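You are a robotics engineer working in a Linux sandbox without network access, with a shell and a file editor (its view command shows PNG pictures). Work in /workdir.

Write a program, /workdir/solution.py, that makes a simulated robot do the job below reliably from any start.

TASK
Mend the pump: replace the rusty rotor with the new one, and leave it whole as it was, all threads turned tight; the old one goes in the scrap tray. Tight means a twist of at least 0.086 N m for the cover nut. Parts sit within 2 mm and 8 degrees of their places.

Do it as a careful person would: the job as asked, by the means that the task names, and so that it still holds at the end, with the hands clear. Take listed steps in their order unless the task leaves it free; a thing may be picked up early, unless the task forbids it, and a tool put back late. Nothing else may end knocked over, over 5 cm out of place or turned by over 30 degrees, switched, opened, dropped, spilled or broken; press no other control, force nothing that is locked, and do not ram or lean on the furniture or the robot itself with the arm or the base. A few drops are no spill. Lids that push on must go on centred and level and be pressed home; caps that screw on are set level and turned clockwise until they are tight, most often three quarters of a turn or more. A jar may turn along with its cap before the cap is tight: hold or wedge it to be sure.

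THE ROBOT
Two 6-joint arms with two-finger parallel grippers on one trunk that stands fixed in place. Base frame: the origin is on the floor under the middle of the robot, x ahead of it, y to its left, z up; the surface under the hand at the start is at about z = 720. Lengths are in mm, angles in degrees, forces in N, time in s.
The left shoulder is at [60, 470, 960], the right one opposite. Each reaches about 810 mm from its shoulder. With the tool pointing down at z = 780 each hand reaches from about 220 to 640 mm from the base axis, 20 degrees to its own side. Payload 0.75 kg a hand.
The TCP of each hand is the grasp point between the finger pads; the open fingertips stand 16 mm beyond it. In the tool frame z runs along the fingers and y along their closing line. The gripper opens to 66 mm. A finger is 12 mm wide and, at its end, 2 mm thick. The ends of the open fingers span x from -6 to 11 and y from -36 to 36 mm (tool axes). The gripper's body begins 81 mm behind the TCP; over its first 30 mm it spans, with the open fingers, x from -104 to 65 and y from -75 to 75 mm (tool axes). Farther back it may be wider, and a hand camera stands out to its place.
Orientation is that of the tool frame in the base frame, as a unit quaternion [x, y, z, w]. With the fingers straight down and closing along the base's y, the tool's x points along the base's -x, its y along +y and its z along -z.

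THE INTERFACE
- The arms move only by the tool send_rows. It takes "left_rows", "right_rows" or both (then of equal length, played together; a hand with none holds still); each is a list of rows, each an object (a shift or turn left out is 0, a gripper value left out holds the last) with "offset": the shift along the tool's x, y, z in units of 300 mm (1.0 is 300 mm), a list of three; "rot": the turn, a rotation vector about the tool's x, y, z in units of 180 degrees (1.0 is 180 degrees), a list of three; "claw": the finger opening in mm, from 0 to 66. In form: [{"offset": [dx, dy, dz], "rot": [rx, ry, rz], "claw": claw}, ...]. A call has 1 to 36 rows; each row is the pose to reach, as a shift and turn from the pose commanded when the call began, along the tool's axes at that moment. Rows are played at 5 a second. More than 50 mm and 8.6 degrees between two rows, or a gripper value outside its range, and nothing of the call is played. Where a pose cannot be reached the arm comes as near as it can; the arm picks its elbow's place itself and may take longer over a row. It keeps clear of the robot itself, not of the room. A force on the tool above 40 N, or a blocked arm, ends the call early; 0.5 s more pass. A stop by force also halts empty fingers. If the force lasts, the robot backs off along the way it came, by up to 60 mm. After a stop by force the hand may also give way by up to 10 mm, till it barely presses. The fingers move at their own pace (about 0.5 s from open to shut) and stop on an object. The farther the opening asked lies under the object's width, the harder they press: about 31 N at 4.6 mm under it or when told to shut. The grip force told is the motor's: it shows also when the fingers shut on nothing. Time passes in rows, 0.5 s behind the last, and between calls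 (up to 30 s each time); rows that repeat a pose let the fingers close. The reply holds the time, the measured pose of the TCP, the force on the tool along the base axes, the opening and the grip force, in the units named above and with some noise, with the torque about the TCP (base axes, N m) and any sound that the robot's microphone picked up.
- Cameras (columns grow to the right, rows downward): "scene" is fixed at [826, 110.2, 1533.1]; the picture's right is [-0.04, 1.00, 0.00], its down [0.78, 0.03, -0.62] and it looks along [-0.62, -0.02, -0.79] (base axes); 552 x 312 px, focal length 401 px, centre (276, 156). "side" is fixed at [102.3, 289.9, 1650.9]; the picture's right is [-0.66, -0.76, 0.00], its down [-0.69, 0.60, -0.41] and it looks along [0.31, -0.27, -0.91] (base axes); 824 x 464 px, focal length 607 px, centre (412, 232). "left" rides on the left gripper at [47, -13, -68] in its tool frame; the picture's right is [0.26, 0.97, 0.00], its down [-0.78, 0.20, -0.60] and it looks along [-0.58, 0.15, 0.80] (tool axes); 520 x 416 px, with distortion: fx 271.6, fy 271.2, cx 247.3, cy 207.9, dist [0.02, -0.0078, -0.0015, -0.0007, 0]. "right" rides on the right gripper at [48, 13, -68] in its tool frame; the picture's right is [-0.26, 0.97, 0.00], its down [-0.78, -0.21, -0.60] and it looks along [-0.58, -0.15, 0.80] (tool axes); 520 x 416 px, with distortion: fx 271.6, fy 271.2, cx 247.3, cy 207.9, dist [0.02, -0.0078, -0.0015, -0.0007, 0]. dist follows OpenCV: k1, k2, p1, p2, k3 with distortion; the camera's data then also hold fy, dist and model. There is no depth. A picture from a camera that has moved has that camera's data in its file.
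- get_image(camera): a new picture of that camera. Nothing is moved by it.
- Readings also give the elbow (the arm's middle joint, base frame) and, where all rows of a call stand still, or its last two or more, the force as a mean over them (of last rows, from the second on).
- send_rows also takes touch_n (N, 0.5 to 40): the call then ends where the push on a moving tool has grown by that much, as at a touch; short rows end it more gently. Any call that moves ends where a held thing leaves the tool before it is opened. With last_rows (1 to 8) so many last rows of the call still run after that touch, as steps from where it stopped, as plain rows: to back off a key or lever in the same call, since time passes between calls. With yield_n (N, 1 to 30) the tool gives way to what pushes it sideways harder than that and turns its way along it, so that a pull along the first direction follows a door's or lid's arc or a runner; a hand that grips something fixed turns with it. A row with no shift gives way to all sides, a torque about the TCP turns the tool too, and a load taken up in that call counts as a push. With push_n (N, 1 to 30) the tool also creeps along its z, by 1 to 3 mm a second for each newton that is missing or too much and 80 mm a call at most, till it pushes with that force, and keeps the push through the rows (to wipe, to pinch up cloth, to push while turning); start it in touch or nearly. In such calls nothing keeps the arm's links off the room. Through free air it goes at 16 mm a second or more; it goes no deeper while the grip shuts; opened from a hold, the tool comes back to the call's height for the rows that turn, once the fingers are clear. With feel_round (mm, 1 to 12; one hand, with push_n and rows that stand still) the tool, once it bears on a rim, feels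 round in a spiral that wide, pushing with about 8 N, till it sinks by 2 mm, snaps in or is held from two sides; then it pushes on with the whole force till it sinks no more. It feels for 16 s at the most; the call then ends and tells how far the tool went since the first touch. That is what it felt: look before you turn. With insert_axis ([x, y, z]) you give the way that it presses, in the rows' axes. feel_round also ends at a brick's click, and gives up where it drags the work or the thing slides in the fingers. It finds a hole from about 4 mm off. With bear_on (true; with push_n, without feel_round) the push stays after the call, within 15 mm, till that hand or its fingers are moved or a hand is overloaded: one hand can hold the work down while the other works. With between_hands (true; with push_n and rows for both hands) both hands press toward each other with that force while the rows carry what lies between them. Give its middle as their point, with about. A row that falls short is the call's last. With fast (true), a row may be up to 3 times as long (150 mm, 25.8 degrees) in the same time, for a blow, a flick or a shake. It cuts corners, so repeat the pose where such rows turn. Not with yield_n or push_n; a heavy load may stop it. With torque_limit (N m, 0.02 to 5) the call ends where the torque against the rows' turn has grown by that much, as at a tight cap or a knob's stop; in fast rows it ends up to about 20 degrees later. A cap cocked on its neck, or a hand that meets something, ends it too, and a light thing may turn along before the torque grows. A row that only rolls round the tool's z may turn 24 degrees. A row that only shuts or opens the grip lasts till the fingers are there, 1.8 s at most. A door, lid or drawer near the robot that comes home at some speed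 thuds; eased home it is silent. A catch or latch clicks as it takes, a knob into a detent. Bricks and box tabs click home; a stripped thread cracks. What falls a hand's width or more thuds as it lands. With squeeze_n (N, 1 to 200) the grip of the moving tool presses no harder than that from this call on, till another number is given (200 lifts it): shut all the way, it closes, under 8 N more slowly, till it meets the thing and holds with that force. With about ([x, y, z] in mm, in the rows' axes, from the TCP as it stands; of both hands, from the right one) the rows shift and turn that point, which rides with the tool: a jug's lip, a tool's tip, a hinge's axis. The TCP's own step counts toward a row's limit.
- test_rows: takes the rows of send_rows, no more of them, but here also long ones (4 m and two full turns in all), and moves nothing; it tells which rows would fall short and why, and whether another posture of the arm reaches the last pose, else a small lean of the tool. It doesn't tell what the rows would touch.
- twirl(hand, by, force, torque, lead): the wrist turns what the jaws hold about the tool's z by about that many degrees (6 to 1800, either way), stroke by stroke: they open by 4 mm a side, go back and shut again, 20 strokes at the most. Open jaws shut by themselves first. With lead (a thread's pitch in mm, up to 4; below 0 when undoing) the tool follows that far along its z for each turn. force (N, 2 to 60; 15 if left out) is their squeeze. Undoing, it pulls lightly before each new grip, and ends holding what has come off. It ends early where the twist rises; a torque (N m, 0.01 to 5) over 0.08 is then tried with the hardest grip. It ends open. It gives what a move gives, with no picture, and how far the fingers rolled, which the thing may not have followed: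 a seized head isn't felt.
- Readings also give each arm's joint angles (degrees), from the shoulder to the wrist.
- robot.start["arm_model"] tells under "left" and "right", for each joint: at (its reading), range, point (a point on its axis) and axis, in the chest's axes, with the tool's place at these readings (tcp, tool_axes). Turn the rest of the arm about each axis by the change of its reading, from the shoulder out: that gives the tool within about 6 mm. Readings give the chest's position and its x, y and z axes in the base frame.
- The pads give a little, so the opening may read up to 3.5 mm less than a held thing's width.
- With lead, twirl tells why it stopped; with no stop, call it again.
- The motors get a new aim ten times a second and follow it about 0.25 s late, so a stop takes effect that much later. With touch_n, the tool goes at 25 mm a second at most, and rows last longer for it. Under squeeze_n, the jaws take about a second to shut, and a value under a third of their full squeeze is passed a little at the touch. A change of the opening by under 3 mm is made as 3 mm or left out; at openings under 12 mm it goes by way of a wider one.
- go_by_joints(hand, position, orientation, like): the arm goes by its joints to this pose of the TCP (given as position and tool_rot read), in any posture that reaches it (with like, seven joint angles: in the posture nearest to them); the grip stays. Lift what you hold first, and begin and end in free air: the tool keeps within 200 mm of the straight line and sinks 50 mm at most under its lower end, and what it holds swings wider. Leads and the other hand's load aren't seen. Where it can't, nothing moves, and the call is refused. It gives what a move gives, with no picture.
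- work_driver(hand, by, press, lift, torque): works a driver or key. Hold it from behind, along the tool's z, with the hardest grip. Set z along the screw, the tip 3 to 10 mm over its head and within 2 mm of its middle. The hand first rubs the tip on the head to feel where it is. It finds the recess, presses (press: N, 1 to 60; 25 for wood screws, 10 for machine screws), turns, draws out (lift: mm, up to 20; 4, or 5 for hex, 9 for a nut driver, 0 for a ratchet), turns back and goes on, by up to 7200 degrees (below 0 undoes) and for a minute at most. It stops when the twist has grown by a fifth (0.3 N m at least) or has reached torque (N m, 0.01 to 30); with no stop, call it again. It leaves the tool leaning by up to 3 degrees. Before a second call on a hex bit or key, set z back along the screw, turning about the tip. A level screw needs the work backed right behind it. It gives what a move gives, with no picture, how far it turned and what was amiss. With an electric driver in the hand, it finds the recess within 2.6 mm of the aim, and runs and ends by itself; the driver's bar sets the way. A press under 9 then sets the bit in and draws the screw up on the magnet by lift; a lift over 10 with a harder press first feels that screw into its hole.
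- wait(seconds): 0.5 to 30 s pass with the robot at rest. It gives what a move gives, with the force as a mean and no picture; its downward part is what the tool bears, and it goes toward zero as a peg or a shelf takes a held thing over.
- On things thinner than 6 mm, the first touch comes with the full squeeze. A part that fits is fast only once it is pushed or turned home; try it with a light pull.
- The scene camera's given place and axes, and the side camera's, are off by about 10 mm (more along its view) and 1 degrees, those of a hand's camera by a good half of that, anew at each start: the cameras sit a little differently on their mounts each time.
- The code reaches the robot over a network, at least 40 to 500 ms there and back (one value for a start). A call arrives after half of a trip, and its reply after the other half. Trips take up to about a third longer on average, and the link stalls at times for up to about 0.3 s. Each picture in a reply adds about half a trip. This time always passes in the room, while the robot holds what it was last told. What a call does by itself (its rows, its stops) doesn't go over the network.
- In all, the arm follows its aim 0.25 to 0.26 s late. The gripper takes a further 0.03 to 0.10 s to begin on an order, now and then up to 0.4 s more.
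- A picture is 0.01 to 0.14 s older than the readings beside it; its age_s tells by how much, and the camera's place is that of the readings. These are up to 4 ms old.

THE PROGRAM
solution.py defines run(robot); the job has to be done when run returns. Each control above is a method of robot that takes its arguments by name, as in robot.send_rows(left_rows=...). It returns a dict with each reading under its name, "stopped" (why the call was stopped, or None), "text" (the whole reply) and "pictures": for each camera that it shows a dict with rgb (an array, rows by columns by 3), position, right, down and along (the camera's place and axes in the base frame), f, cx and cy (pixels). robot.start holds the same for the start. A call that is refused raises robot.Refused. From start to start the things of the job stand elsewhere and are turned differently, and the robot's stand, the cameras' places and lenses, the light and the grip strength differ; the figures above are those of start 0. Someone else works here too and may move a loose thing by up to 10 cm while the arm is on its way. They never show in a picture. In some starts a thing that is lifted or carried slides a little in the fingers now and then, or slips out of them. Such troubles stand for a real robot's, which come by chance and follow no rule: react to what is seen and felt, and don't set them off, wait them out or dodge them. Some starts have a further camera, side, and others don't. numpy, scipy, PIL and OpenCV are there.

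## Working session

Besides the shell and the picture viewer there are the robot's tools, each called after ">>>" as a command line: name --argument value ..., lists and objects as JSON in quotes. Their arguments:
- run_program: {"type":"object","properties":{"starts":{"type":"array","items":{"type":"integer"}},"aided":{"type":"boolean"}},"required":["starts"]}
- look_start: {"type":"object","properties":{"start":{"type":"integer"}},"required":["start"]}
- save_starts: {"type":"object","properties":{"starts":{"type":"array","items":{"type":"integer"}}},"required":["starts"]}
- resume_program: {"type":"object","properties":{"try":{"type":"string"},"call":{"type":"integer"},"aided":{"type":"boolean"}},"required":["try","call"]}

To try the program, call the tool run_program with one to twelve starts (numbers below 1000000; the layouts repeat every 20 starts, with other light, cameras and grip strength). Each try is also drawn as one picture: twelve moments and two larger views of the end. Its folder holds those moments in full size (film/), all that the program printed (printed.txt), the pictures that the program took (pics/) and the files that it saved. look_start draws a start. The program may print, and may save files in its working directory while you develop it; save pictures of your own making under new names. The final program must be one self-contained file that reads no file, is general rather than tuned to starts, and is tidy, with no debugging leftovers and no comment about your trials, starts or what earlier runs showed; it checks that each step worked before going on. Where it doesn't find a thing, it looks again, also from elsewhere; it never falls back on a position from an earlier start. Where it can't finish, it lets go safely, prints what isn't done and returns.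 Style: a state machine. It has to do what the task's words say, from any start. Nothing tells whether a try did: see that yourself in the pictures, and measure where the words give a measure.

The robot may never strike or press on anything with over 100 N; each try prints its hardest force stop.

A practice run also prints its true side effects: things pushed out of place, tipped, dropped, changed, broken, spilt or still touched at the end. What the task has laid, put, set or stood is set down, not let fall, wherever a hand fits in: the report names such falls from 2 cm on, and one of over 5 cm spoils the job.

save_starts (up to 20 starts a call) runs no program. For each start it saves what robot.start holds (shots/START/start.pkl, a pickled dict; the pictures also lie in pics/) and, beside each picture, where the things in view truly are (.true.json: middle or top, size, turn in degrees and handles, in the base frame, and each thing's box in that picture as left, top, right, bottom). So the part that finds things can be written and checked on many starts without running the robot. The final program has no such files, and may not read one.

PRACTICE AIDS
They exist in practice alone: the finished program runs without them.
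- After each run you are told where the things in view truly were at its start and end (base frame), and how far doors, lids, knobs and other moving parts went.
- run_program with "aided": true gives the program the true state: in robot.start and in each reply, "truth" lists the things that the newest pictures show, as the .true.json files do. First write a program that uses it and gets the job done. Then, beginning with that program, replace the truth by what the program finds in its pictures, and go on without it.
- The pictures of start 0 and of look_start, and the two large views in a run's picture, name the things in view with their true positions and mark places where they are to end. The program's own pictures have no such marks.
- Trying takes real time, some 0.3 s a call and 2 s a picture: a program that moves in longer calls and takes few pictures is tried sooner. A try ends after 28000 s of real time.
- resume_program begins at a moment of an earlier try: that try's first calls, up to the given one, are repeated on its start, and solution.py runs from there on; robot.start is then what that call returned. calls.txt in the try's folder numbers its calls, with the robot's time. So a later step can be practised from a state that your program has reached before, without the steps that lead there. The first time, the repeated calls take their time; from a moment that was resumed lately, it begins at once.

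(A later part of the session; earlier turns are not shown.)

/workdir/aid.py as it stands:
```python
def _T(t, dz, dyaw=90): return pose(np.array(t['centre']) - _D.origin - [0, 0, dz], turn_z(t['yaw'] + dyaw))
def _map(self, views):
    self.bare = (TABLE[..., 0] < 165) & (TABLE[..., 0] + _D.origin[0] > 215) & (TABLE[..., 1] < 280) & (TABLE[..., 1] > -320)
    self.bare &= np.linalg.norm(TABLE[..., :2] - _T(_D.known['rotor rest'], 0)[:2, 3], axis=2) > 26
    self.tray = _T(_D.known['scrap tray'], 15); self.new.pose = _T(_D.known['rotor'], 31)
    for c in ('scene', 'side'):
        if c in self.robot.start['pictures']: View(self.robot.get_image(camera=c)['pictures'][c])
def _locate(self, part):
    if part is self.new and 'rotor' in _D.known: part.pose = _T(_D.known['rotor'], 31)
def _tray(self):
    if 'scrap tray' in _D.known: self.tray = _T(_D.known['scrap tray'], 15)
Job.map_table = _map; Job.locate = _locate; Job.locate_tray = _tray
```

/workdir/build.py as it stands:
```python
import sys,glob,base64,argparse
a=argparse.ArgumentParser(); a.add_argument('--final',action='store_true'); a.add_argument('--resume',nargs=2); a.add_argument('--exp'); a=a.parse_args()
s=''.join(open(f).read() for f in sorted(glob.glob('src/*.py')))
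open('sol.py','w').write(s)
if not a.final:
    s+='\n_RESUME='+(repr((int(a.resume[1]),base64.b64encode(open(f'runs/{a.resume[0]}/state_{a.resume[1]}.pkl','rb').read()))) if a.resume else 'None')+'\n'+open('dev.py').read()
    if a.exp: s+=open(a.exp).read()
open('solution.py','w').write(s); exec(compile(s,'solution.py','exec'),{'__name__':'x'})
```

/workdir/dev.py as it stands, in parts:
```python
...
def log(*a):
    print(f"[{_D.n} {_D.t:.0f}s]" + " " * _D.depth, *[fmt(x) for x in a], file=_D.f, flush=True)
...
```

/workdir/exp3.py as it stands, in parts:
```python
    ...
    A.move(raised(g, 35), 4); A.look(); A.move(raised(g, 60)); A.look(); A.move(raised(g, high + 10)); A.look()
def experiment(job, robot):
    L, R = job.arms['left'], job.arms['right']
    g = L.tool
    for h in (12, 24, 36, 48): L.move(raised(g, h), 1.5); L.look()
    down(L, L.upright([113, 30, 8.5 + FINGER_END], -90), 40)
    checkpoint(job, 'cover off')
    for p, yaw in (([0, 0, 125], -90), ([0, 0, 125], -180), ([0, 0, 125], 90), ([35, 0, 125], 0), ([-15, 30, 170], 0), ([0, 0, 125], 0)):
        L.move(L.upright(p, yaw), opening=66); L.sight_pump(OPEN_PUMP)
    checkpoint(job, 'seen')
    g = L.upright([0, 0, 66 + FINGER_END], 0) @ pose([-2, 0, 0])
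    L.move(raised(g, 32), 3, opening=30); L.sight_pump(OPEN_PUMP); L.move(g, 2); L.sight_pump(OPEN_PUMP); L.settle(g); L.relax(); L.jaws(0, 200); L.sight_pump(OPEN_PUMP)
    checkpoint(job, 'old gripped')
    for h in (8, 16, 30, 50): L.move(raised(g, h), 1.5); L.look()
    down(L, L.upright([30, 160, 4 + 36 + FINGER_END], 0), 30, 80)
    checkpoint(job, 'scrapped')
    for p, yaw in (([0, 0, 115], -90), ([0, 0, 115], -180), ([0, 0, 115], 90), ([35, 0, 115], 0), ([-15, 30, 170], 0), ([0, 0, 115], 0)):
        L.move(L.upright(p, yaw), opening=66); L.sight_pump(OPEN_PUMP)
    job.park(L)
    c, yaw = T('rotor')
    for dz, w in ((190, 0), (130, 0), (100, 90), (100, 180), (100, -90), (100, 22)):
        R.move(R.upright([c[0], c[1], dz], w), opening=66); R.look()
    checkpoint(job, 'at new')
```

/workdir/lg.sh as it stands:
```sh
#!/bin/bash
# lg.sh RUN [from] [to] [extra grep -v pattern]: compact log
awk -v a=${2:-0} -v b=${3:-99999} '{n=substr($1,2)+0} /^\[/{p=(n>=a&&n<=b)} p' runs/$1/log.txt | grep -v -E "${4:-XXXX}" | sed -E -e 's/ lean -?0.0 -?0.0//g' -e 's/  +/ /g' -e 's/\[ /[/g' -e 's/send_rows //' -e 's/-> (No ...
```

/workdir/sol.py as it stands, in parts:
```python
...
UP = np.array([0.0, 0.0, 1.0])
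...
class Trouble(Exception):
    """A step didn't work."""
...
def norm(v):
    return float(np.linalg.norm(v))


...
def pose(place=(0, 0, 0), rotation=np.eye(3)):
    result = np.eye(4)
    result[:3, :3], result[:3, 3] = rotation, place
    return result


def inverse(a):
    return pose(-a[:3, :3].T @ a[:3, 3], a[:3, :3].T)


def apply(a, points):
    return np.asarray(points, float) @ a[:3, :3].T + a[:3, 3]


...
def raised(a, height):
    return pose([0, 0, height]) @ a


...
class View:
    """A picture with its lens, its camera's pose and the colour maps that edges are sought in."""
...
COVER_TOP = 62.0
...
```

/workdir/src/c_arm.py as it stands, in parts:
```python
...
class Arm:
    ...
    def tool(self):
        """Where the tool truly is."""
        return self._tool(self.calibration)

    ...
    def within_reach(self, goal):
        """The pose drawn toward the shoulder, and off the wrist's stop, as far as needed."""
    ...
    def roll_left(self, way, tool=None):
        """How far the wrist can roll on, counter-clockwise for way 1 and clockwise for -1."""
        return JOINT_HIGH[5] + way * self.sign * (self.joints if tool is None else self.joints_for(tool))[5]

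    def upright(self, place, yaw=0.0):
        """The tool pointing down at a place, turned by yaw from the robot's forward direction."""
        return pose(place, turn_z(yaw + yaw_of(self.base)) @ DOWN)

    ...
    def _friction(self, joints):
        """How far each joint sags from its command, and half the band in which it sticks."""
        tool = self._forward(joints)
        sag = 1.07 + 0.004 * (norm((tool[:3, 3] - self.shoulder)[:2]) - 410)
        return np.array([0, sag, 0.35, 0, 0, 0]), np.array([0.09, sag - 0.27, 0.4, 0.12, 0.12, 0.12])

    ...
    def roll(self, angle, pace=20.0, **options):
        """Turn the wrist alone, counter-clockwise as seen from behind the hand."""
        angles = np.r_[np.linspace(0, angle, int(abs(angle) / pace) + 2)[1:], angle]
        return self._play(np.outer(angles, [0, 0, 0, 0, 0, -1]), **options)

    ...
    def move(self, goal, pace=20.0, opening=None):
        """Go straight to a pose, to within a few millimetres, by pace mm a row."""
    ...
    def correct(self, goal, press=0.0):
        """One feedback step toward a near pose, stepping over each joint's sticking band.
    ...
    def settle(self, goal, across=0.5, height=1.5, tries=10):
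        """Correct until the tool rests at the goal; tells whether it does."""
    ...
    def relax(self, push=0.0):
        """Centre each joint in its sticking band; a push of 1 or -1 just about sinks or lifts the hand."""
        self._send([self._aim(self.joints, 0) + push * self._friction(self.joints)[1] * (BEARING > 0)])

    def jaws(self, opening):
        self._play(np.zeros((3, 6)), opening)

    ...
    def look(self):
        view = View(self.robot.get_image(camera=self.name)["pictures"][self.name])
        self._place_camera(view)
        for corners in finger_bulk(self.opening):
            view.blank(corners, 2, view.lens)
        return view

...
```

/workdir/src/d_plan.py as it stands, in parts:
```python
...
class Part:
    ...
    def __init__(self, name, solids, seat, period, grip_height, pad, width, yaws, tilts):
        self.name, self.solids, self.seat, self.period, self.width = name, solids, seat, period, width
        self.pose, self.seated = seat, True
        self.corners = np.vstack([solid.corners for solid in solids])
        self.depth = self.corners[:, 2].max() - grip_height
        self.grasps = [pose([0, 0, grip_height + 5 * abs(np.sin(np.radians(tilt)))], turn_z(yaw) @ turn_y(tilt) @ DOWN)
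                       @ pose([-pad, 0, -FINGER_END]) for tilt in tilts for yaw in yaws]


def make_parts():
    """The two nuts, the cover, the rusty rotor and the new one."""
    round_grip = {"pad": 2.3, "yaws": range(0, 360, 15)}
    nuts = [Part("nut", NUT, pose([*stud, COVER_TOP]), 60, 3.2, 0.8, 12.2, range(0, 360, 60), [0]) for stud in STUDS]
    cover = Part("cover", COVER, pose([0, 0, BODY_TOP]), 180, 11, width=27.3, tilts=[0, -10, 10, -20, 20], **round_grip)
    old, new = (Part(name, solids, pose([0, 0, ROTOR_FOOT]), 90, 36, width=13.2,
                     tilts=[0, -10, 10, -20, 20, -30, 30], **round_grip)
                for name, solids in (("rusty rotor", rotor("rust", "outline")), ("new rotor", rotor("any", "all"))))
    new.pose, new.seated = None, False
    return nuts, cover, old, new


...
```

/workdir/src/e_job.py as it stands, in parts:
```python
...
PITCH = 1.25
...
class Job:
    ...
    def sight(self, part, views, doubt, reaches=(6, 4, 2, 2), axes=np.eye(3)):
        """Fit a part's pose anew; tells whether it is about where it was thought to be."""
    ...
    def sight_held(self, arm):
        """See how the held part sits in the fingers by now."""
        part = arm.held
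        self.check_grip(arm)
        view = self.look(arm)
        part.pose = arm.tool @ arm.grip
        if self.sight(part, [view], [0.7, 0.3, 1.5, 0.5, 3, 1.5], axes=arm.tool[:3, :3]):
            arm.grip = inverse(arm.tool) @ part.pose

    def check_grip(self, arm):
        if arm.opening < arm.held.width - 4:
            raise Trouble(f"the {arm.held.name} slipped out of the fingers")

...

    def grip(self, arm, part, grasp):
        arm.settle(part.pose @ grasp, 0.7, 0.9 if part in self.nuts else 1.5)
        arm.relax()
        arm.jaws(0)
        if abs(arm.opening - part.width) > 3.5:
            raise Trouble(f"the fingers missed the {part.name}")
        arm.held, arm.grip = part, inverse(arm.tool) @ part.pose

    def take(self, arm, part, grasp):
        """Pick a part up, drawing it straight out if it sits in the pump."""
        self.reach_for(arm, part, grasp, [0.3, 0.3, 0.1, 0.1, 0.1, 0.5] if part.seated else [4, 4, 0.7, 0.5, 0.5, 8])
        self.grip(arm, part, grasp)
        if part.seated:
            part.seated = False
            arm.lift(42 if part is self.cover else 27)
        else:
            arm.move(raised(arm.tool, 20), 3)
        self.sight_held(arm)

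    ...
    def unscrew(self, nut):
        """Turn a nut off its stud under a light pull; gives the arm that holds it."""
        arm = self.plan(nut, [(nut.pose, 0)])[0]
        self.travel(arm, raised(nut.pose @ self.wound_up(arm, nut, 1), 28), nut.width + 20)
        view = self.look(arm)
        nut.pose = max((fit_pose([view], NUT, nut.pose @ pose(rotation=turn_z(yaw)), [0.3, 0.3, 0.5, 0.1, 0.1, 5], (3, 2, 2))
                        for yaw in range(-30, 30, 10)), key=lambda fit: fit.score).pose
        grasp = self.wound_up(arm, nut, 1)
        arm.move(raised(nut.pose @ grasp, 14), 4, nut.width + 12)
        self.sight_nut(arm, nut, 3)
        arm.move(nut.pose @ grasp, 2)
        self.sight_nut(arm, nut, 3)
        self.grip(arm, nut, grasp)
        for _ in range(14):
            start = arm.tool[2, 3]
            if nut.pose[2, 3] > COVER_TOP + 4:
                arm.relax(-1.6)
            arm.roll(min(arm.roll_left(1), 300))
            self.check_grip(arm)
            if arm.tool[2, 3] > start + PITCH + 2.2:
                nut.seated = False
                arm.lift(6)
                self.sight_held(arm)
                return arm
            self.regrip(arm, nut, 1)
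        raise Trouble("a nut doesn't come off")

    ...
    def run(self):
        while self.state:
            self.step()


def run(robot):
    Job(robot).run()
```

```bash
cd /workdir
python3 - <<'E'
def sub(f,*pairs):
    s=open(f).read()
    for a,b in pairs:
        assert s.count(a)==1,(f,a,s.count(a))
        s=s.replace(a,b)
    open(f,'w').write(s)
open('ed.py','w').write('''def sub(f,*pairs):
    s=open(f).read()
    for a,b in pairs:
        assert s.count(a)==1,(f,a,s.count(a))
        s=s.replace(a,b)
    open(f,'w').write(s)
def put(f,name,new):
    """replace the def/class of that name (any indent) by new text"""
    import re
    s=open(f).read(); m=list(re.finditer(r'^( *)(def|class) '+name+r'\\b',s,re.M)); assert len(m)==1,(name,len(m)); m=m[0]
    e=re.compile(r'\\n+(?= {0,%d}\\S)'%len(m[1])).search(s,m.end()); end=e.start() if e else len(s.rstrip())
    open(f,'w').write(s[:m.start()]+new.strip('\\n')+s[end:] if new else s[:m.start()]+s[e.end() if e else len(s):])
''')
from ed import *
sub('src/c_arm.py',("""        sag = 1.07 + 0.004 * (norm((tool[:3, 3] - self.shoulder)[:2]) - 410)
        return np.array([0, sag, 0.35, 0, 0, 0]), np.array([0.09, sag - 0.27, 0.4, 0.12, 0.12, 0.12])""",
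"""        sag = 0.00285 * norm((tool[:3, 3] - self.shoulder)[:2])
        return np.array([0, sag, 0.42, 0, 0, 0]), np.array([0.1, 0.42 + sag / 2, 0.33, 0.1, 0.1, 0.15])"""))
put('src/c_arm.py','lift','''
    def lift(self, height, pull, step=7.0):
        """Creep straight up, pulling with at most so many newtons; tells whether the hand got there."""
        start = self.tool
        for _ in range(int(2 * height / step) + 8):
            risen = self.tool[2, 3] - start[2, 3]
            if risen > height or self.reply[self.name + "_contact_force"][2] < -pull:
                break
            self.correct(raised(start, risen + step))
        return risen > height
''')
sub('src/d_plan.py',("60, 3.2, 0.8, 12.2","60, 4.0, 0.8, 12.2"),("        self.depth = ","        self.grip_height = grip_height\n        self.depth = "))
put('src/e_job.py','grip','''
    def grip(self, arm, part, grasp):
        """Shut the fingers on a part; they draw it into their middle."""
        for _ in range(4):
            arm.settle(part.pose @ grasp, 0.8, 1.4)
            arm.jaws(0)
            if abs(arm.opening - part.width) < 1.3:
                grip = inverse(arm.tool) @ part.pose
                arm.held, arm.grip = part, pose([0, -apply(grip, part.grip_height * UP)[1], 0]) @ grip
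                return
            arm.jaws(part.width + 12)
            self.sight(part, [self.look(arm)], [0.5, 0.5, 0.5, 0.1, 0.1, 8])
        raise Trouble(f"the fingers missed the {part.name}")
''')
sub('src/e_job.py',("""            arm.lift(42 if part is self.cover else 27)
""","""            if not arm.lift(42 if part is self.cover else 27, 28):
                raise Trouble(f"the {part.name} is stuck")
"""),("""        for _ in range(14):
            start = arm.tool[2, 3]
            if nut.pose[2, 3] > COVER_TOP + 4:
                arm.relax(-1.6)
            arm.roll(min(arm.roll_left(1), 300))
            self.check_grip(arm)
            if arm.tool[2, 3] > start + PITCH + 2.2:
                nut.seated = False
                arm.lift(6)
""","""        for stroke in range(14):
            arm.relax(-0.6)
            arm.roll(min(arm.roll_left(1), 300))
            self.check_grip(arm)
            if (stroke >= 7 or nut.pose[2, 3] > COVER_TOP + 7.3) and arm.lift(8, 8):
                nut.seated = False
"""),("[0.7, 0.3, 1.5, 0.5, 3, 1.5], axes","[0.7, 0.3, 2.5, 0.5, 4, 1.5], (12, 8, 5, 3, 2, 2), axes"))
sub('src/e_job.py',("(12, 8, 5, 3, 2, 2), axes=arm","(12, 8, 5, 3, 2, 2), arm"))
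open('aid.py','a').write('''
def experiment(job, robot):
    try: job.run()
    except Trouble as e:
        log("GAVE UP", str(e)); print(job.state, e)
        arm = job.working[-1]; job.look(arm)
        if arm.opening < 8: arm.held = None
        if not arm.held:
            arm.jaws(max(arm.opening, 26)); here = arm.tool[:3, 3]
            for yaw in (0, 90):
                arm.move(arm.within_reach(arm.upright([*here[:2], 170], yaw))); arm.jaws(66); job.look(arm)
        for c in ('scene', 'side'):
            if c in robot.start['pictures']: View(robot.get_image(camera=c)['pictures'][c])
''')
E
python3 build.py --exp aid.py
```

```text
(no output)
```

>>> run_program --starts '[21,22,23,25,26,27,28,29,30,31,32,33]' --aided true

```text
start 21: the program ran to its end; ended at 414 s after 242 calls; force stops 0; side effects: op nut1 is still touched; picture: runs/017_start21/film.png
truly, at the start (base frame, mm): rotor middle [383.0, -211.0, 751.0], turned 112.0 degrees; pump cover middle [320.0, 20.0, 786.0], turned -90.0 degrees; cover nut middle [320.0, 68.0, 788.0], turned -90.0 degrees; cover nut middle [320.0, -28.0, 788.0], turned -90.0 degrees; rusty rotor middle [320.0, 20.0, 781.0], turned -90.0 degrees; scrap top [360.0, 190.0, 724.0], turned -90.0 degrees; rotor rest middle [426.0, -181.0, 731.0], turned -129.0 degrees; leaflet middle [584.0, -62.0, 853.0], turned -90.0 degrees; scrap tray middle [360.0, 190.0, 735.0], turned -90.0 degrees; kitchen roll middle [570.0, 220.0, 835.0], turned 90.0 degrees; folded blue shorts middle [279.0, -462.0, 744.0], turned -89.0 degrees
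truly, at the end (base frame, mm): rotor middle [383.0, -211.0, 751.0], turned 112.0 degrees; pump cover middle [320.0, 20.0, 786.0], turned -90.0 degrees; cover nut middle [425.0, 78.0, 725.0], turned -30.0 degrees; cover nut middle [255.0, 122.0, 726.0], turned -15.0 degrees; rusty rotor middle [320.0, 20.0, 781.0], turned -90.0 degrees; scrap top [360.0, 190.0, 724.0], turned -90.0 degrees; scrap tray middle [360.0, 190.0, 735.0], turned -90.0 degrees; folded blue shorts middle [279.0, -462.0, 744.0], turned -89.0 degrees; folded blue shorts middle [284.0, -458.0, 728.0], turned -91.0 degrees; kitchen roll middle [570.0, 220.0, 835.0], turned 90.0 degrees; rotor rest middle [426.0, -181.0, 731.0], turned -129.0 degrees; leaflet middle [584.0, -62.0, 853.0], turned -90.0 degrees
take_nuts_off the left hand was stopped

start 22: the program ran to its end; ended at 930 s after 592 calls; force stops 0; side effects: none; picture: runs/017_start22/film.png
truly, at the start (base frame, mm): rotor middle [328.0, -213.0, 751.0], turned 35.0 degrees; pump cover middle [370.0, 20.0, 786.0], turned -90.0 degrees; cover nut middle [370.0, 68.0, 788.0], turned -90.0 degrees; cover nut middle [370.0, -28.0, 788.0], turned -90.0 degrees; rusty rotor middle [370.0, 20.0, 781.0], turned -90.0 degrees; scrap top [410.0, 190.0, 724.0], turned -90.0 degrees; scrap tray middle [410.0, 190.0, 735.0], turned -90.0 degrees; kitchen roll middle [620.0, 220.0, 835.0], turned 90.0 degrees; rotor rest middle [318.0, -172.0, 731.0], turned -115.0 degrees; leaflet middle [634.0, -62.0, 853.0], turned -90.0 degrees; folded blue shorts middle [329.0, -462.0, 744.0], turned -89.0 degrees; folded blue shorts middle [333.0, -458.0, 728.0], turned -91.0 degrees
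truly, at the end (base frame, mm): rotor middle [370.0, 20.0, 781.0], turned -89.0 degrees; pump cover middle [370.0, 20.0, 786.0], turned -90.0 degrees; cover nut middle [370.0, 68.0, 788.0], turned 165.0 degrees; cover nut middle [370.0, -28.0, 788.0], turned 154.0 degrees; rusty rotor middle [412.0, 193.0, 755.0], turned -45.0 degrees; scrap top [410.0, 190.0, 724.0], turned -90.0 degrees; folded blue shorts middle [329.0, -462.0, 744.0], turned -89.0 degrees; folded blue shorts middle [333.0, -458.0, 728.0], turned -91.0 degrees; rotor rest middle [318.0, -172.0, 731.0], turned -115.0 degrees; scrap tray middle [410.0, 190.0, 735.0], turned -90.0 degrees; kitchen roll middle [620.0, 220.0, 835.0], turned 90.0 degrees

start 23: the program ran to its end; ended at 1000 s after 613 calls; force stops 0; side effects: none; picture: runs/017_start23/film.png
truly, at the start (base frame, mm): rotor middle [425.0, -210.0, 751.0], turned 125.0 degrees; pump cover middle [420.0, 20.0, 786.0], turned -90.0 degrees; cover nut middle [420.0, 68.0, 788.0], turned -90.0 degrees; cover nut middle [420.0, -28.0, 788.0], turned -90.0 degrees; rusty rotor middle [420.0, 20.0, 781.0], turned -90.0 degrees; scrap top [460.0, 190.0, 724.0], turned -90.0 degrees; scrap tray middle [460.0, 190.0, 735.0], turned -90.0 degrees; kitchen roll middle [670.0, 220.0, 835.0], turned 90.0 degrees; rotor rest middle [490.0, -150.0, 731.0], turned -90.0 degrees
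truly, at the end (base frame, mm): rotor middle [420.0, 20.0, 781.0], turned 180.0 degrees; pump cover middle [420.0, 20.0, 786.0], turned -90.0 degrees; cover nut middle [420.0, 68.0, 788.0], turned 164.0 degrees; cover nut middle [420.0, -28.0, 788.0], turned 145.0 degrees; rusty rotor middle [463.0, 195.0, 755.0], turned -44.0 degrees; scrap top [460.0, 190.0, 724.0], turned -90.0 degrees; folded blue shorts middle [379.0, -462.0, 744.0], turned -89.0 degrees; folded blue shorts middle [383.0, -458.0, 728.0], turned -91.0 degrees; scrap tray middle [460.0, 190.0, 735.0], turned -90.0 degrees; rotor rest middle [490.0, -150.0, 731.0], turned -90.0 degrees

start 25: the program ran to its end; ended at 1016 s after 603 calls; force stops 0; side effects: none; picture: runs/017_start25/film.png
truly, at the start (base frame, mm): rotor middle [448.0, -197.0, 751.0], turned 102.0 degrees; pump cover middle [320.0, 20.0, 786.0], turned -90.0 degrees; cover nut middle [320.0, 68.0, 788.0], turned -90.0 degrees; cover nut middle [320.0, -28.0, 788.0], turned -90.0 degrees; rusty rotor middle [320.0, 20.0, 781.0], turned -90.0 degrees; scrap top [360.0, 190.0, 724.0], turned -90.0 degrees; rotor rest middle [390.0, -150.0, 731.0], turned -90.0 degrees; scrap tray middle [360.0, 190.0, 735.0], turned -90.0 degrees; kitchen roll middle [570.0, 220.0, 835.0], turned 90.0 degrees; leaflet middle [584.0, -62.0, 853.0], turned -90.0 degrees; folded blue shorts middle [279.0, -462.0, 744.0], turned -89.0 degrees; folded blue shorts middle [283.0, -458.0, 728.0], turned -91.0 degrees
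truly, at the end (base frame, mm): rotor middle [320.0, 20.0, 781.0], turned 1.0 degrees; pump cover middle [320.0, 20.0, 786.0], turned -90.0 degrees; cover nut middle [320.0, 68.0, 788.0], turned 156.0 degrees; cover nut middle [320.0, -28.0, 788.0], turned 154.0 degrees; rusty rotor middle [361.0, 193.0, 755.0], turned -46.0 degrees; scrap top [360.0, 190.0, 724.0], turned -90.0 degrees; folded blue shorts middle [279.0, -462.0, 744.0], turned -89.0 degrees; folded blue shorts middle [283.0, -458.0, 728.0], turned -91.0 degrees; scrap tray middle [360.0, 190.0, 735.0], turned -90.0 degrees; kitchen roll middle [570.0, 220.0, 835.0], turned 90.0 degrees; rotor rest middle [390.0, -150.0, 731.0], turned -90.0 degrees

start 26: the program ran to its end; ended at 960 s after 578 calls; force stops 0; side effects: none; picture: runs/017_start26/film.png
truly, at the start (base frame, mm): rotor middle [361.0, -128.0, 751.0], turned -91.0 degrees; pump cover middle [420.0, 20.0, 786.0], turned -90.0 degrees; cover nut middle [420.0, 68.0, 788.0], turned -90.0 degrees; cover nut middle [420.0, -28.0, 788.0], turned -90.0 degrees; rusty rotor middle [420.0, 20.0, 781.0], turned -90.0 degrees; scrap top [460.0, 190.0, 724.0], turned -90.0 degrees; scrap tray middle [460.0, 190.0, 735.0], turned -90.0 degrees; kitchen roll middle [670.0, 220.0, 835.0], turned 90.0 degrees; rotor rest middle [405.0, -152.0, 731.0], turned -78.0 degrees; leaflet middle [684.0, -62.0, 853.0], turned -90.0 degrees; folded blue shorts middle [379.0, -462.0, 744.0], turned -89.0 degrees; folded blue shorts middle [384.0, -458.0, 728.0], turned -91.0 degrees
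truly, at the end (base frame, mm): rotor middle [420.0, 20.0, 781.0], turned -90.0 degrees; pump cover middle [420.0, 20.0, 786.0], turned -90.0 degrees; cover nut middle [420.0, 68.0, 788.0], turned 165.0 degrees; cover nut middle [420.0, -28.0, 788.0], turned 143.0 degrees; rusty rotor middle [462.0, 194.0, 755.0], turned -44.0 degrees; scrap top [460.0, 190.0, 724.0], turned -90.0 degrees; folded blue shorts middle [379.0, -462.0, 744.0], turned -89.0 degrees; folded blue shorts middle [384.0, -458.0, 728.0], turned -91.0 degrees; scrap tray middle [460.0, 190.0, 735.0], turned -90.0 degrees; rotor rest middle [405.0, -152.0, 731.0], turned -78.0 degrees; kitchen roll middle [670.0, 220.0, 835.0], turned 90.0 degrees

start 27: the program ran to its end; ended at 640 s after 358 calls; force stops 0; side effects: none; picture: runs/017_start27/film.png
truly, at the start (base frame, mm): rotor middle [453.0, 103.0, 751.0], turned -145.0 degrees; pump cover middle [370.0, 120.0, 786.0], turned -90.0 degrees; cover nut middle [370.0, 168.0, 788.0], turned -90.0 degrees; cover nut middle [370.0, 72.0, 788.0], turned -90.0 degrees; rusty rotor middle [370.0, 120.0, 781.0], turned -90.0 degrees; scrap top [410.0, 290.0, 724.0], turned -90.0 degrees; rotor rest middle [467.0, 61.0, 731.0], turned -91.0 degrees; kitchen roll middle [620.0, 320.0, 835.0], turned 90.0 degrees; leaflet middle [647.0, 37.0, 853.0], turned -91.0 degrees; scrap tray middle [410.0, 290.0, 735.0], turned -90.0 degrees; folded blue shorts middle [329.0, -362.0, 744.0], turned -89.0 degrees; folded blue shorts middle [333.0, -358.0, 728.0], turned -91.0 degrees
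truly, at the end (base frame, mm): outer rotor ring middle [370.0, 123.0, 767.0], turned -91.0 degrees; rotor middle [370.0, 120.0, 781.0], turned -90.0 degrees; pump cover middle [257.0, 10.0, 732.0], turned -44.0 degrees; cover nut middle [277.0, 168.0, 725.0], turned 30.0 degrees; cover nut middle [277.0, 69.0, 725.0], turned -15.0 degrees; rusty rotor middle [412.0, 293.0, 755.0], turned -45.0 degrees; scrap top [410.0, 290.0, 724.0], turned -90.0 degrees; rotor rest middle [467.0, 61.0, 731.0], turned -91.0 degrees; folded blue shorts middle [329.0, -362.0, 744.0], turned -89.0 degrees; folded blue shorts middle [333.0, -358.0, 728.0], turned -91.0 degrees; leaflet middle [647.0, 37.0, 853.0], turned -91.0 degrees; scrap tray middle [410.0, 290.0, 735.0], turned -90.0 degrees
put_cover_on the cover is no longer where it was

start 28: the program ran to its end; ended at 836 s after 509 calls; force stops 0; side effects: none; picture: runs/017_start28/film.png
truly, at the start (base frame, mm): rotor middle [454.0, 4.0, 751.0], turned -5.0 degrees; pump cover middle [370.0, 120.0, 786.0], turned -90.0 degrees; cover nut middle [370.0, 168.0, 788.0], turned -90.0 degrees; cover nut middle [370.0, 72.0, 788.0], turned -90.0 degrees; rusty rotor middle [370.0, 120.0, 781.0], turned -90.0 degrees; scrap top [410.0, 290.0, 724.0], turned -90.0 degrees; rotor rest middle [440.0, -50.0, 731.0], turned -90.0 degrees; leaflet middle [634.0, 38.0, 853.0], turned -90.0 degrees; kitchen roll middle [620.0, 320.0, 835.0], turned 90.0 degrees; scrap tray middle [410.0, 290.0, 735.0], turned -90.0 degrees; folded blue shorts middle [329.0, -362.0, 744.0], turned -89.0 degrees; folded blue shorts middle [333.0, -358.0, 728.0], turned -91.0 degrees
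truly, at the end (base frame, mm): rotor middle [370.0, 120.0, 781.0], turned -90.0 degrees; pump cover middle [370.0, 120.0, 786.0], turned -90.0 degrees; cover nut middle [370.0, 168.0, 788.0], turned 174.0 degrees; cover nut middle [276.0, 159.0, 725.0], turned 27.0 degrees; rusty rotor middle [413.0, 293.0, 755.0], turned -45.0 degrees; scrap top [410.0, 290.0, 724.0], turned -90.0 degrees; rotor rest middle [440.0, -50.0, 731.0], turned -90.0 degrees; folded blue shorts middle [329.0, -362.0, 744.0], turned -89.0 degrees; folded blue shorts middle [333.0, -358.0, 728.0], turned -91.0 degrees; scrap tray middle [410.0, 290.0, 735.0], turned -90.0 degrees; leaflet middle [634.0, 38.0, 853.0], turned -90.0 degrees; kitchen roll middle [620.0, 320.0, 835.0], turned 90.0 degrees
put_nuts_on the nut is no longer where it was

start 29: the program ran to its end; ended at 23 s after 21 calls; force stops 0; side effects: none; picture: runs/017_start29/film.png
truly, at the start (base frame, mm): rotor middle [448.0, -33.0, 751.0], turned 47.0 degrees; pump cover middle [320.0, 20.0, 786.0], turned -90.0 degrees; cover nut middle [320.0, 68.0, 788.0], turned -90.0 degrees; cover nut middle [320.0, -28.0, 788.0], turned -90.0 degrees; rusty rotor middle [320.0, 20.0, 781.0], turned -90.0 degrees; scrap top [360.0, 190.0, 724.0], turned -90.0 degrees; rotor rest middle [390.0, -150.0, 731.0], turned -90.0 degrees; leaflet middle [584.0, -62.0, 853.0], turned -90.0 degrees; scrap tray middle [360.0, 190.0, 735.0], turned -90.0 degrees; kitchen roll middle [570.0, 220.0, 835.0], turned 90.0 degrees
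truly, at the end (base frame, mm): rotor middle [448.0, -33.0, 751.0], turned 47.0 degrees; pump cover middle [320.0, 20.0, 786.0], turned -90.0 degrees; cover nut middle [320.0, 68.0, 788.0], turned -90.0 degrees; cover nut middle [320.0, -28.0, 788.0], turned -90.0 degrees; rusty rotor middle [320.0, 20.0, 781.0], turned -90.0 degrees; scrap top [360.0, 190.0, 724.0], turned -90.0 degrees; rotor rest middle [390.0, -150.0, 731.0], turned -90.0 degrees; leaflet middle [584.0, -62.0, 853.0], turned -90.0 degrees; scrap tray middle [360.0, 190.0, 735.0], turned -90.0 degrees; kitchen roll middle [570.0, 220.0, 835.0], turned 90.0 degrees; folded blue shorts middle [283.0, -458.0, 728.0], turned -91.0 degrees; folded blue shorts middle [279.0, -462.0, 744.0], turned -89.0 degrees
survey the pump isn't where it seemed to be

start 30: the program ran to its end; ended at 932 s after 598 calls; force stops 0; side effects: none; picture: runs/017_start30/film.png
truly, at the start (base frame, mm): rotor middle [425.0, -41.0, 751.0], turned 122.0 degrees; pump cover middle [320.0, 70.0, 786.0], turned -90.0 degrees; cover nut middle [320.0, 118.0, 788.0], turned -90.0 degrees; cover nut middle [320.0, 22.0, 788.0], turned -90.0 degrees; rusty rotor middle [320.0, 70.0, 781.0], turned -90.0 degrees; scrap top [360.0, 240.0, 724.0], turned -90.0 degrees; kitchen roll middle [570.0, 270.0, 835.0], turned 90.0 degrees; rotor rest middle [390.0, -100.0, 731.0], turned -90.0 degrees; leaflet middle [584.0, -12.0, 853.0], turned -90.0 degrees; scrap tray middle [360.0, 240.0, 735.0], turned -90.0 degrees; oil can middle [770.0, 270.0, 813.0], turned 160.0 degrees; folded blue shorts middle [279.0, -412.0, 744.0], turned -89.0 degrees; folded blue shorts middle [283.0, -408.0, 728.0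], turned -91.0 degrees
truly, at the end (base frame, mm): rotor middle [320.0, 70.0, 781.0], turned 91.0 degrees; pump cover middle [320.0, 70.0, 786.0], turned -90.0 degrees; cover nut middle [320.0, 118.0, 788.0], turned 165.0 degrees; cover nut middle [320.0, 22.0, 788.0], turned 157.0 degrees; rusty rotor middle [362.0, 243.0, 755.0], turned -46.0 degrees; scrap top [360.0, 240.0, 724.0], turned -90.0 degrees; folded blue shorts middle [279.0, -412.0, 744.0], turned -89.0 degrees; folded blue shorts middle [283.0, -408.0, 728.0], turned -91.0 degrees; scrap tray middle [360.0, 240.0, 735.0], turned -90.0 degrees; kitchen roll middle [570.0, 270.0, 835.0], turned 90.0 degrees; rotor rest middle [390.0, -100.0, 731.0], turned -90.0 degrees; wooden stool middle [698.0, -458.0, 930.0], turned 90.0 degrees

start 31: the program ran to its end; ended at 1031 s after 629 calls; force stops 0; side effects: none; picture: runs/017_start31/film.png
truly, at the start (base frame, mm): rotor middle [422.0, -232.0, 751.0], turned 103.0 degrees; pump cover middle [370.0, -30.0, 786.0], turned -90.0 degrees; cover nut middle [370.0, 18.0, 788.0], turned -90.0 degrees; cover nut middle [370.0, -78.0, 788.0], turned -90.0 degrees; rusty rotor middle [370.0, -30.0, 781.0], turned -90.0 degrees; scrap top [410.0, 140.0, 724.0], turned -90.0 degrees; scrap tray middle [410.0, 140.0, 735.0], turned -90.0 degrees; rotor rest middle [378.0, -234.0, 731.0], turned -86.0 degrees; kitchen roll middle [620.0, 170.0, 835.0], turned 90.0 degrees; leaflet middle [634.0, -112.0, 853.0], turned -90.0 degrees; folded blue shorts middle [329.0, -512.0, 744.0], turned -89.0 degrees; folded blue shorts middle [333.0, -508.0, 728.0], turned -91.0 degrees
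truly, at the end (base frame, mm): rotor middle [370.0, -30.0, 781.0], turned 0.0 degrees; pump cover middle [371.0, -30.0, 786.0], turned -90.0 degrees; cover nut middle [370.0, 18.0, 788.0], turned 163.0 degrees; cover nut middle [370.0, -78.0, 788.0], turned -157.0 degrees; rusty rotor middle [412.0, 142.0, 755.0], turned -46.0 degrees; scrap top [410.0, 140.0, 724.0], turned -90.0 degrees; folded blue shorts middle [329.0, -512.0, 744.0], turned -89.0 degrees; folded blue shorts middle [333.0, -508.0, 728.0], turned -91.0 degrees; rotor rest middle [378.0, -234.0, 731.0], turned -86.0 degrees; scrap tray middle [410.0, 140.0, 735.0], turned -90.0 degrees; kitchen roll middle [620.0, 170.0, 835.0], turned 90.0 degrees

start 32: the program ran to its end; ended at 644 s after 366 calls; force stops 0; side effects: none; picture: runs/017_start32/film.png
truly, at the start (base frame, mm): rotor middle [546.0, -91.0, 751.0], turned 145.0 degrees; pump cover middle [420.0, -30.0, 786.0], turned -90.0 degrees; cover nut middle [420.0, 18.0, 788.0], turned -90.0 degrees; cover nut middle [420.0, -78.0, 788.0], turned -90.0 degrees; rusty rotor middle [420.0, -30.0, 781.0], turned -90.0 degrees; scrap top [460.0, 140.0, 724.0], turned -90.0 degrees; rotor rest middle [490.0, -200.0, 731.0], turned -90.0 degrees; scrap tray middle [460.0, 140.0, 735.0], turned -90.0 degrees; kitchen roll middle [670.0, 170.0, 835.0], turned 90.0 degrees; leaflet middle [684.0, -112.0, 853.0], turned -90.0 degrees; folded blue shorts middle [379.0, -512.0, 744.0], turned -89.0 degrees; folded blue shorts middle [383.0, -508.0, 728.0], turned -91.0 degrees
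truly, at the end (base frame, mm): outer rotor ring middle [420.0, -27.0, 767.0], turned -90.0 degrees; rotor middle [420.0, -30.0, 781.0], turned 90.0 degrees; pump cover middle [265.0, 39.0, 732.0], turned -91.0 degrees; cover nut middle [336.0, 82.0, 725.0], turned -15.0 degrees; cover nut middle [419.0, -152.0, 725.0], turned -16.0 degrees; rusty rotor middle [463.0, 143.0, 755.0], turned -46.0 degrees; scrap top [460.0, 140.0, 724.0], turned -90.0 degrees; scrap tray middle [460.0, 140.0, 735.0], turned -90.0 degrees; rotor rest middle [490.0, -200.0, 731.0], turned -90.0 degrees; leaflet middle [684.0, -112.0, 853.0], turned -90.0 degrees; kitchen roll middle [670.0, 170.0, 835.0], turned 90.0 degrees
put_cover_on the cover is no longer where it was

start 33: the program ran to its end; ended at 407 s after 265 calls; force stops 0; side effects: none; picture: runs/017_start33/film.png
truly, at the start (base frame, mm): rotor middle [299.0, -55.0, 751.0], turned -77.0 degrees; pump cover middle [370.0, 20.0, 786.0], turned -90.0 degrees; cover nut middle [370.0, 68.0, 788.0], turned -90.0 degrees; cover nut middle [370.0, -28.0, 788.0], turned -90.0 degrees; rusty rotor middle [370.0, 20.0, 781.0], turned -90.0 degrees; scrap top [410.0, 190.0, 724.0], turned -90.0 degrees; rotor rest middle [440.0, -150.0, 731.0], turned -90.0 degrees; leaflet middle [634.0, -62.0, 853.0], turned -90.0 degrees; scrap tray middle [410.0, 190.0, 735.0], turned -90.0 degrees; kitchen roll middle [620.0, 220.0, 835.0], turned 90.0 degrees; folded blue shorts middle [329.0, -462.0, 744.0], turned -89.0 degrees; folded blue shorts middle [334.0, -458.0, 728.0], turned -91.0 degrees
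truly, at the end (base frame, mm): rotor middle [299.0, -55.0, 751.0], turned -77.0 degrees; pump cover middle [370.0, 20.0, 786.0], turned -90.0 degrees; cover nut middle [475.0, 78.0, 725.0], turned -14.0 degrees; cover nut middle [367.0, -104.0, 725.0], turned -15.0 degrees; rusty rotor middle [370.0, 20.0, 781.0], turned -89.0 degrees; scrap top [410.0, 190.0, 724.0], turned -90.0 degrees; rotor rest middle [440.0, -150.0, 731.0], turned -90.0 degrees; scrap tray middle [410.0, 190.0, 735.0], turned -90.0 degrees; folded blue shorts middle [329.0, -462.0, 744.0], turned -89.0 degrees; leaflet middle [634.0, -62.0, 853.0], turned -90.0 degrees; folded blue shorts middle [334.0, -458.0, 728.0], turned -91.0 degrees; kitchen roll middle [620.0, 220.0, 835.0], turned 90.0 degrees
take_cover_off the left hand was stopped
```

```bash
cd /workdir
W=170 ./lg.sh 017_start21 228 242 "File|\^| fit \[|sight |travel|^ *(self|raise|try|def|else|arm|return|if)"; echo; W=170 ./lg.sh 017_start33 250 265 "File|\^| fit \[|sight |travel"
```

```text
[228 393s] TRUTH cover nut [0. -49. 91.] y149.0 t1
[228 393s] posefit [view228] 66 0.73 <0.7 -49.4 86.2 yaw -150 lean 0.2 -0.6> [-0.02 -0.05 -0.16 0.01 -0.92 0.03]
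[228 393s] sight_held left -> None
[228 393s] unscrew nut -> left
[228 393s] best_goal left [[<96.0 -69.0 0.0 yaw 0> 1.87] [<114.0 -24.0 0.0 yaw 0> 2.12] [<105.0 -114.0 0.0 yaw 0> 2.13] [<-66.0 -96.0 0.0 yaw 0> 2.40] [<60.0 -105.0 0.0 y
[229 395s] . left [316.6, -31.8, 841.9] F [1.1, -1.5, -2.5] T [-0.12, 0.0, -0.04] w 12.20 25.10
[229 395s] move left <0.6 -48.2 121.8 yaw 90 lean -0.2 0.1 v> 12 None at <1.0 -48.6 119.8 yaw 90 lean -0.3 0.1 v> press -2.64
[230 397s] . left [316.8, -33.1, 845.7] F [3.7, -6.4, -1.6] T [0.13, 0.04, 0.01] w 12.20 25.30
[230 397s] roll left -126.51 at <1.1 -49.8 123.6 yaw -37 lean -0.3 0.3 v> press -2.53
[231 401s] . left [249.8, 115.9, 842.3] F [2.8, -5.0, -2.0] T [0.09, 0.08, 0.03] w 12.20 25.30
[231 401s] move left <-65.5 100.7 121.8 yaw -75 lean 0.5 -0.6 v> 12 None at <-65.1 99.4 121.4 yaw -75 lean 0.5 -0.8 v> press -2.30
[232 403s] . left [252.5, 116.1, 759.8] F [0.9, -0.8, 2.5] T [0.11, 0.04, -0.05] w 12.20 24.80
[232 403s] move left <-65.5 100.7 38.0 yaw -75 lean 0.5 -0.6 v> 12 None at <-64.3 99.0 38.8 yaw -75 lean 0.7 -0.5 v> press -0.12
[233 403s] TRUTH cover nut [-65. 102. 25.] y-15.0 t0
[233 403s] posefit [view233] 59 0.65 <-65.0 100.0 19.1 yaw 45 lean 0.1 0.7> [-0.66 0.18 1.18 0.08 -0.65 0.2 ]
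[233 403s] sight_held left -> None
[234 406s] . left [252.2, 116.8, 744.6] F [-2.1, 3.1, 2.7] T [0.09, 0.12, 0.05] w 12.20 25.30
[234 406s] move left <-65.8 101.1 22.2 yaw -75 lean 0.6 -1.2 v> 3 at <-65.1 99.9 23.2 yaw -75 lean 0.5 -1.3 v> press 0.00
[235 408s] . left [252.5, 116.8, 741.8] F [-2.2, 3.4, 1.7] T [0.06, 0.03, 0.01] w 12.20 25.00
[235 408s] correct left <-65.8 101.1 20.2 yaw -75 lean 0.6 -1.2 v> 0.00 at <-64.9 99.9 20.5 yaw -75 lean 0.6 -1.3 v> press -0.11
[236 409s] . left [252.8, 116.2, 739.9] F [-0.4, 1.7, 5.7] T [-0.11, -0.03, -0.02] w 12.20 24.70
[236 409s] correct left <-65.8 101.1 17.5 yaw -75 lean 0.6 -1.2 v> 0.00 at <-64.7 99.3 18.6 yaw -75 lean 0.5 -1.1 v> press 0.05
[237 410s] . left [252.9, 116.2, 739.9] F [0.2, 0.3, 9.8] T [0.04, 0.06, -0.03] w 12.20 24.90
[237 410s] correct left <-65.8 101.1 15.6 yaw -75 lean 0.6 -1.2 v> 0.00 at <-64.6 99.3 18.5 yaw -75 lean 0.5 -1.1 v> press 0.34
[238 412s] . left [252.6, 116.4, 739.8] F [-0.7, 0.1, 8.3] T [-0.21, -0.18, 0.01] w 12.20 25.10
[238 412s] correct left <-65.8 101.1 15.5 yaw -75 lean 0.6 -1.2 v> 0.25 at <-64.8 99.5 18.4 yaw -75 lean 0.5 -1.2 v> press 0.58
[239 413s] . left [252.6, 116.5, 739.8] F [0.1, -0.1, 8.4] T [-0.16, -0.1, -0.04] w 12.20 24.80
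[239 413s] SAYS left hand out of reach, approached as far as the arm can: row 1 (row 1: the arm would meet the robot's body; short by 3.0 mm and 1.0 degrees)
[239 413s] correct left <-65.8 101.1 15.4 yaw -75 lean 0.6 -1.2 v> 0.25 TROUBLE the left hand was stopped
[239 413s] lower left <-65.8 101.1 9.2 yaw -75 lean 0.6 -1.2 v> TROUBLE the left hand was stopped
[239 413s] set_down left <-66.0 102.0 0.0 yaw 45> TROUBLE the left hand was stopped
[239 413s] take_nuts_off TROUBLE the left hand was stopped
[239 413s] GAVE UP the left hand was stopped
[240 413s] TRUTH cover nut [-65. 102. 6.] y-15.0 t0
[242 413s] END real 542.03 cpu 10.05

[250 386s] . left [372.3, 22.3, 804.6] F [4.4, -7.5, -3.6] T [-0.13, -0.09, 0.0] w 27.50 23.40
[250 386s] correct left <1.0 -2.1 86.5 yaw -60 lean 0.1 -0.0 v> at <0.8 -1.2 81.4 yaw -60 lean 0.1 -0.0 v> press -2.89
[251 388s] . left [372.0, 22.2, 809.2] F [2.1, -1.8, -5.7] T [-0.18, -0.13, -0.04] w 27.50 23.20
[251 388s] correct left <1.0 -2.1 88.4 yaw -60 lean 0.1 -0.0 v> at <0.5 -1.3 86.0 yaw -60 lean 0.3 -0.2 v> press -3.25
[252 390s] . left [372.0, 21.8, 818.7] F [6.6, -8.4, -2.4] T [0.1, 0.05, -0.02] w 27.50 22.60
[252 390s] correct left <1.0 -2.1 93.0 yaw -60 lean 0.1 -0.0 v> at <0.5 -1.7 95.6 yaw -60 lean -0.2 0.1 v> press -2.74
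[253 391s] . left [372.7, 21.6, 824.9] F [3.0, -4.6, -3.8] T [0.03, -0.03, 0.01] w 27.50 23.20
[253 391s] correct left <1.0 -2.1 102.6 yaw -60 lean 0.1 -0.0 v> at <1.3 -1.9 101.8 yaw -60 lean -0.2 0.3 v> press -2.80
[254 393s] . left [372.5, 21.6, 828.2] F [0.3, -0.1, -4.7] T [-0.16, -0.06, 0.0] w 27.50 22.80
[254 393s] correct left <1.0 -2.1 108.8 yaw -60 lean 0.1 -0.0 v> at <1.1 -2.0 105.1 yaw -60 lean -0.2 0.3 v> press -3.07
[255 395s] . left [373.0, 20.4, 838.4] F [2.1, -1.5, 0.1] T [-0.01, -0.01, -0.03] w 0.00 13.30
[255 395s] SAYS stopped in row 5 (left hand): the held thing left the tool; the commanded pose is now the measured one
[255 395s] correct left <1.0 -2.1 112.1 yaw -60 lean 0.1 -0.0 v> TROUBLE the left hand was stopped
[255 395s] lift left 42 28 TROUBLE the left hand was stopped
[255 395s] take left cover <1.2 -2.0 26.6 yaw -60 v> TROUBLE the left hand was stopped
[255 395s] take_cover_off TROUBLE the left hand was stopped
[255 395s] GAVE UP the left hand was stopped
[256 395s] TRUTH rusty rotor [0. 0. 61.] y-89.0 t0
[257 397s] . left [372.9, 20.5, 838.3] F [0.7, -1.1, 0.6] T [0.02, -0.01, 0.01] w 26.00 0.00
[258 400s] . left [375.5, 18.3, 905.2] F [-0.1, -0.4, -3.2] T [-0.08, -0.12, -0.01] w 26.00 0.00
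[258 400s] move left <1.5 -3.0 170.0 yaw 0 v> at <4.4 -5.4 182.2 yaw -0 lean -1.0 1.3 v> press -1.35
[259 401s] . left [375.2, 17.7, 907.1] F [-0.5, 1.9, -2.4] T [-0.12, -0.11, -0.01] w 66.00 0.10
[261 405s] . left [373.5, 19.6, 901.0] F [1.6, -0.9, 0.8] T [0.12, 0.07, -0.01] w 66.00 0.00
[261 405s] move left <1.5 -3.0 170.0 yaw 90 v> at <2.5 -4.0 178.0 yaw 90 lean -0.7 1.0 v> press 1.11
[262 406s] . left [373.5, 19.7, 900.8] F [0.0, -1.4, 2.0] T [0.09, 0.06, -0.03] w 66.00 0.10
[265 406s] END real 531.38 cpu 11.16
```

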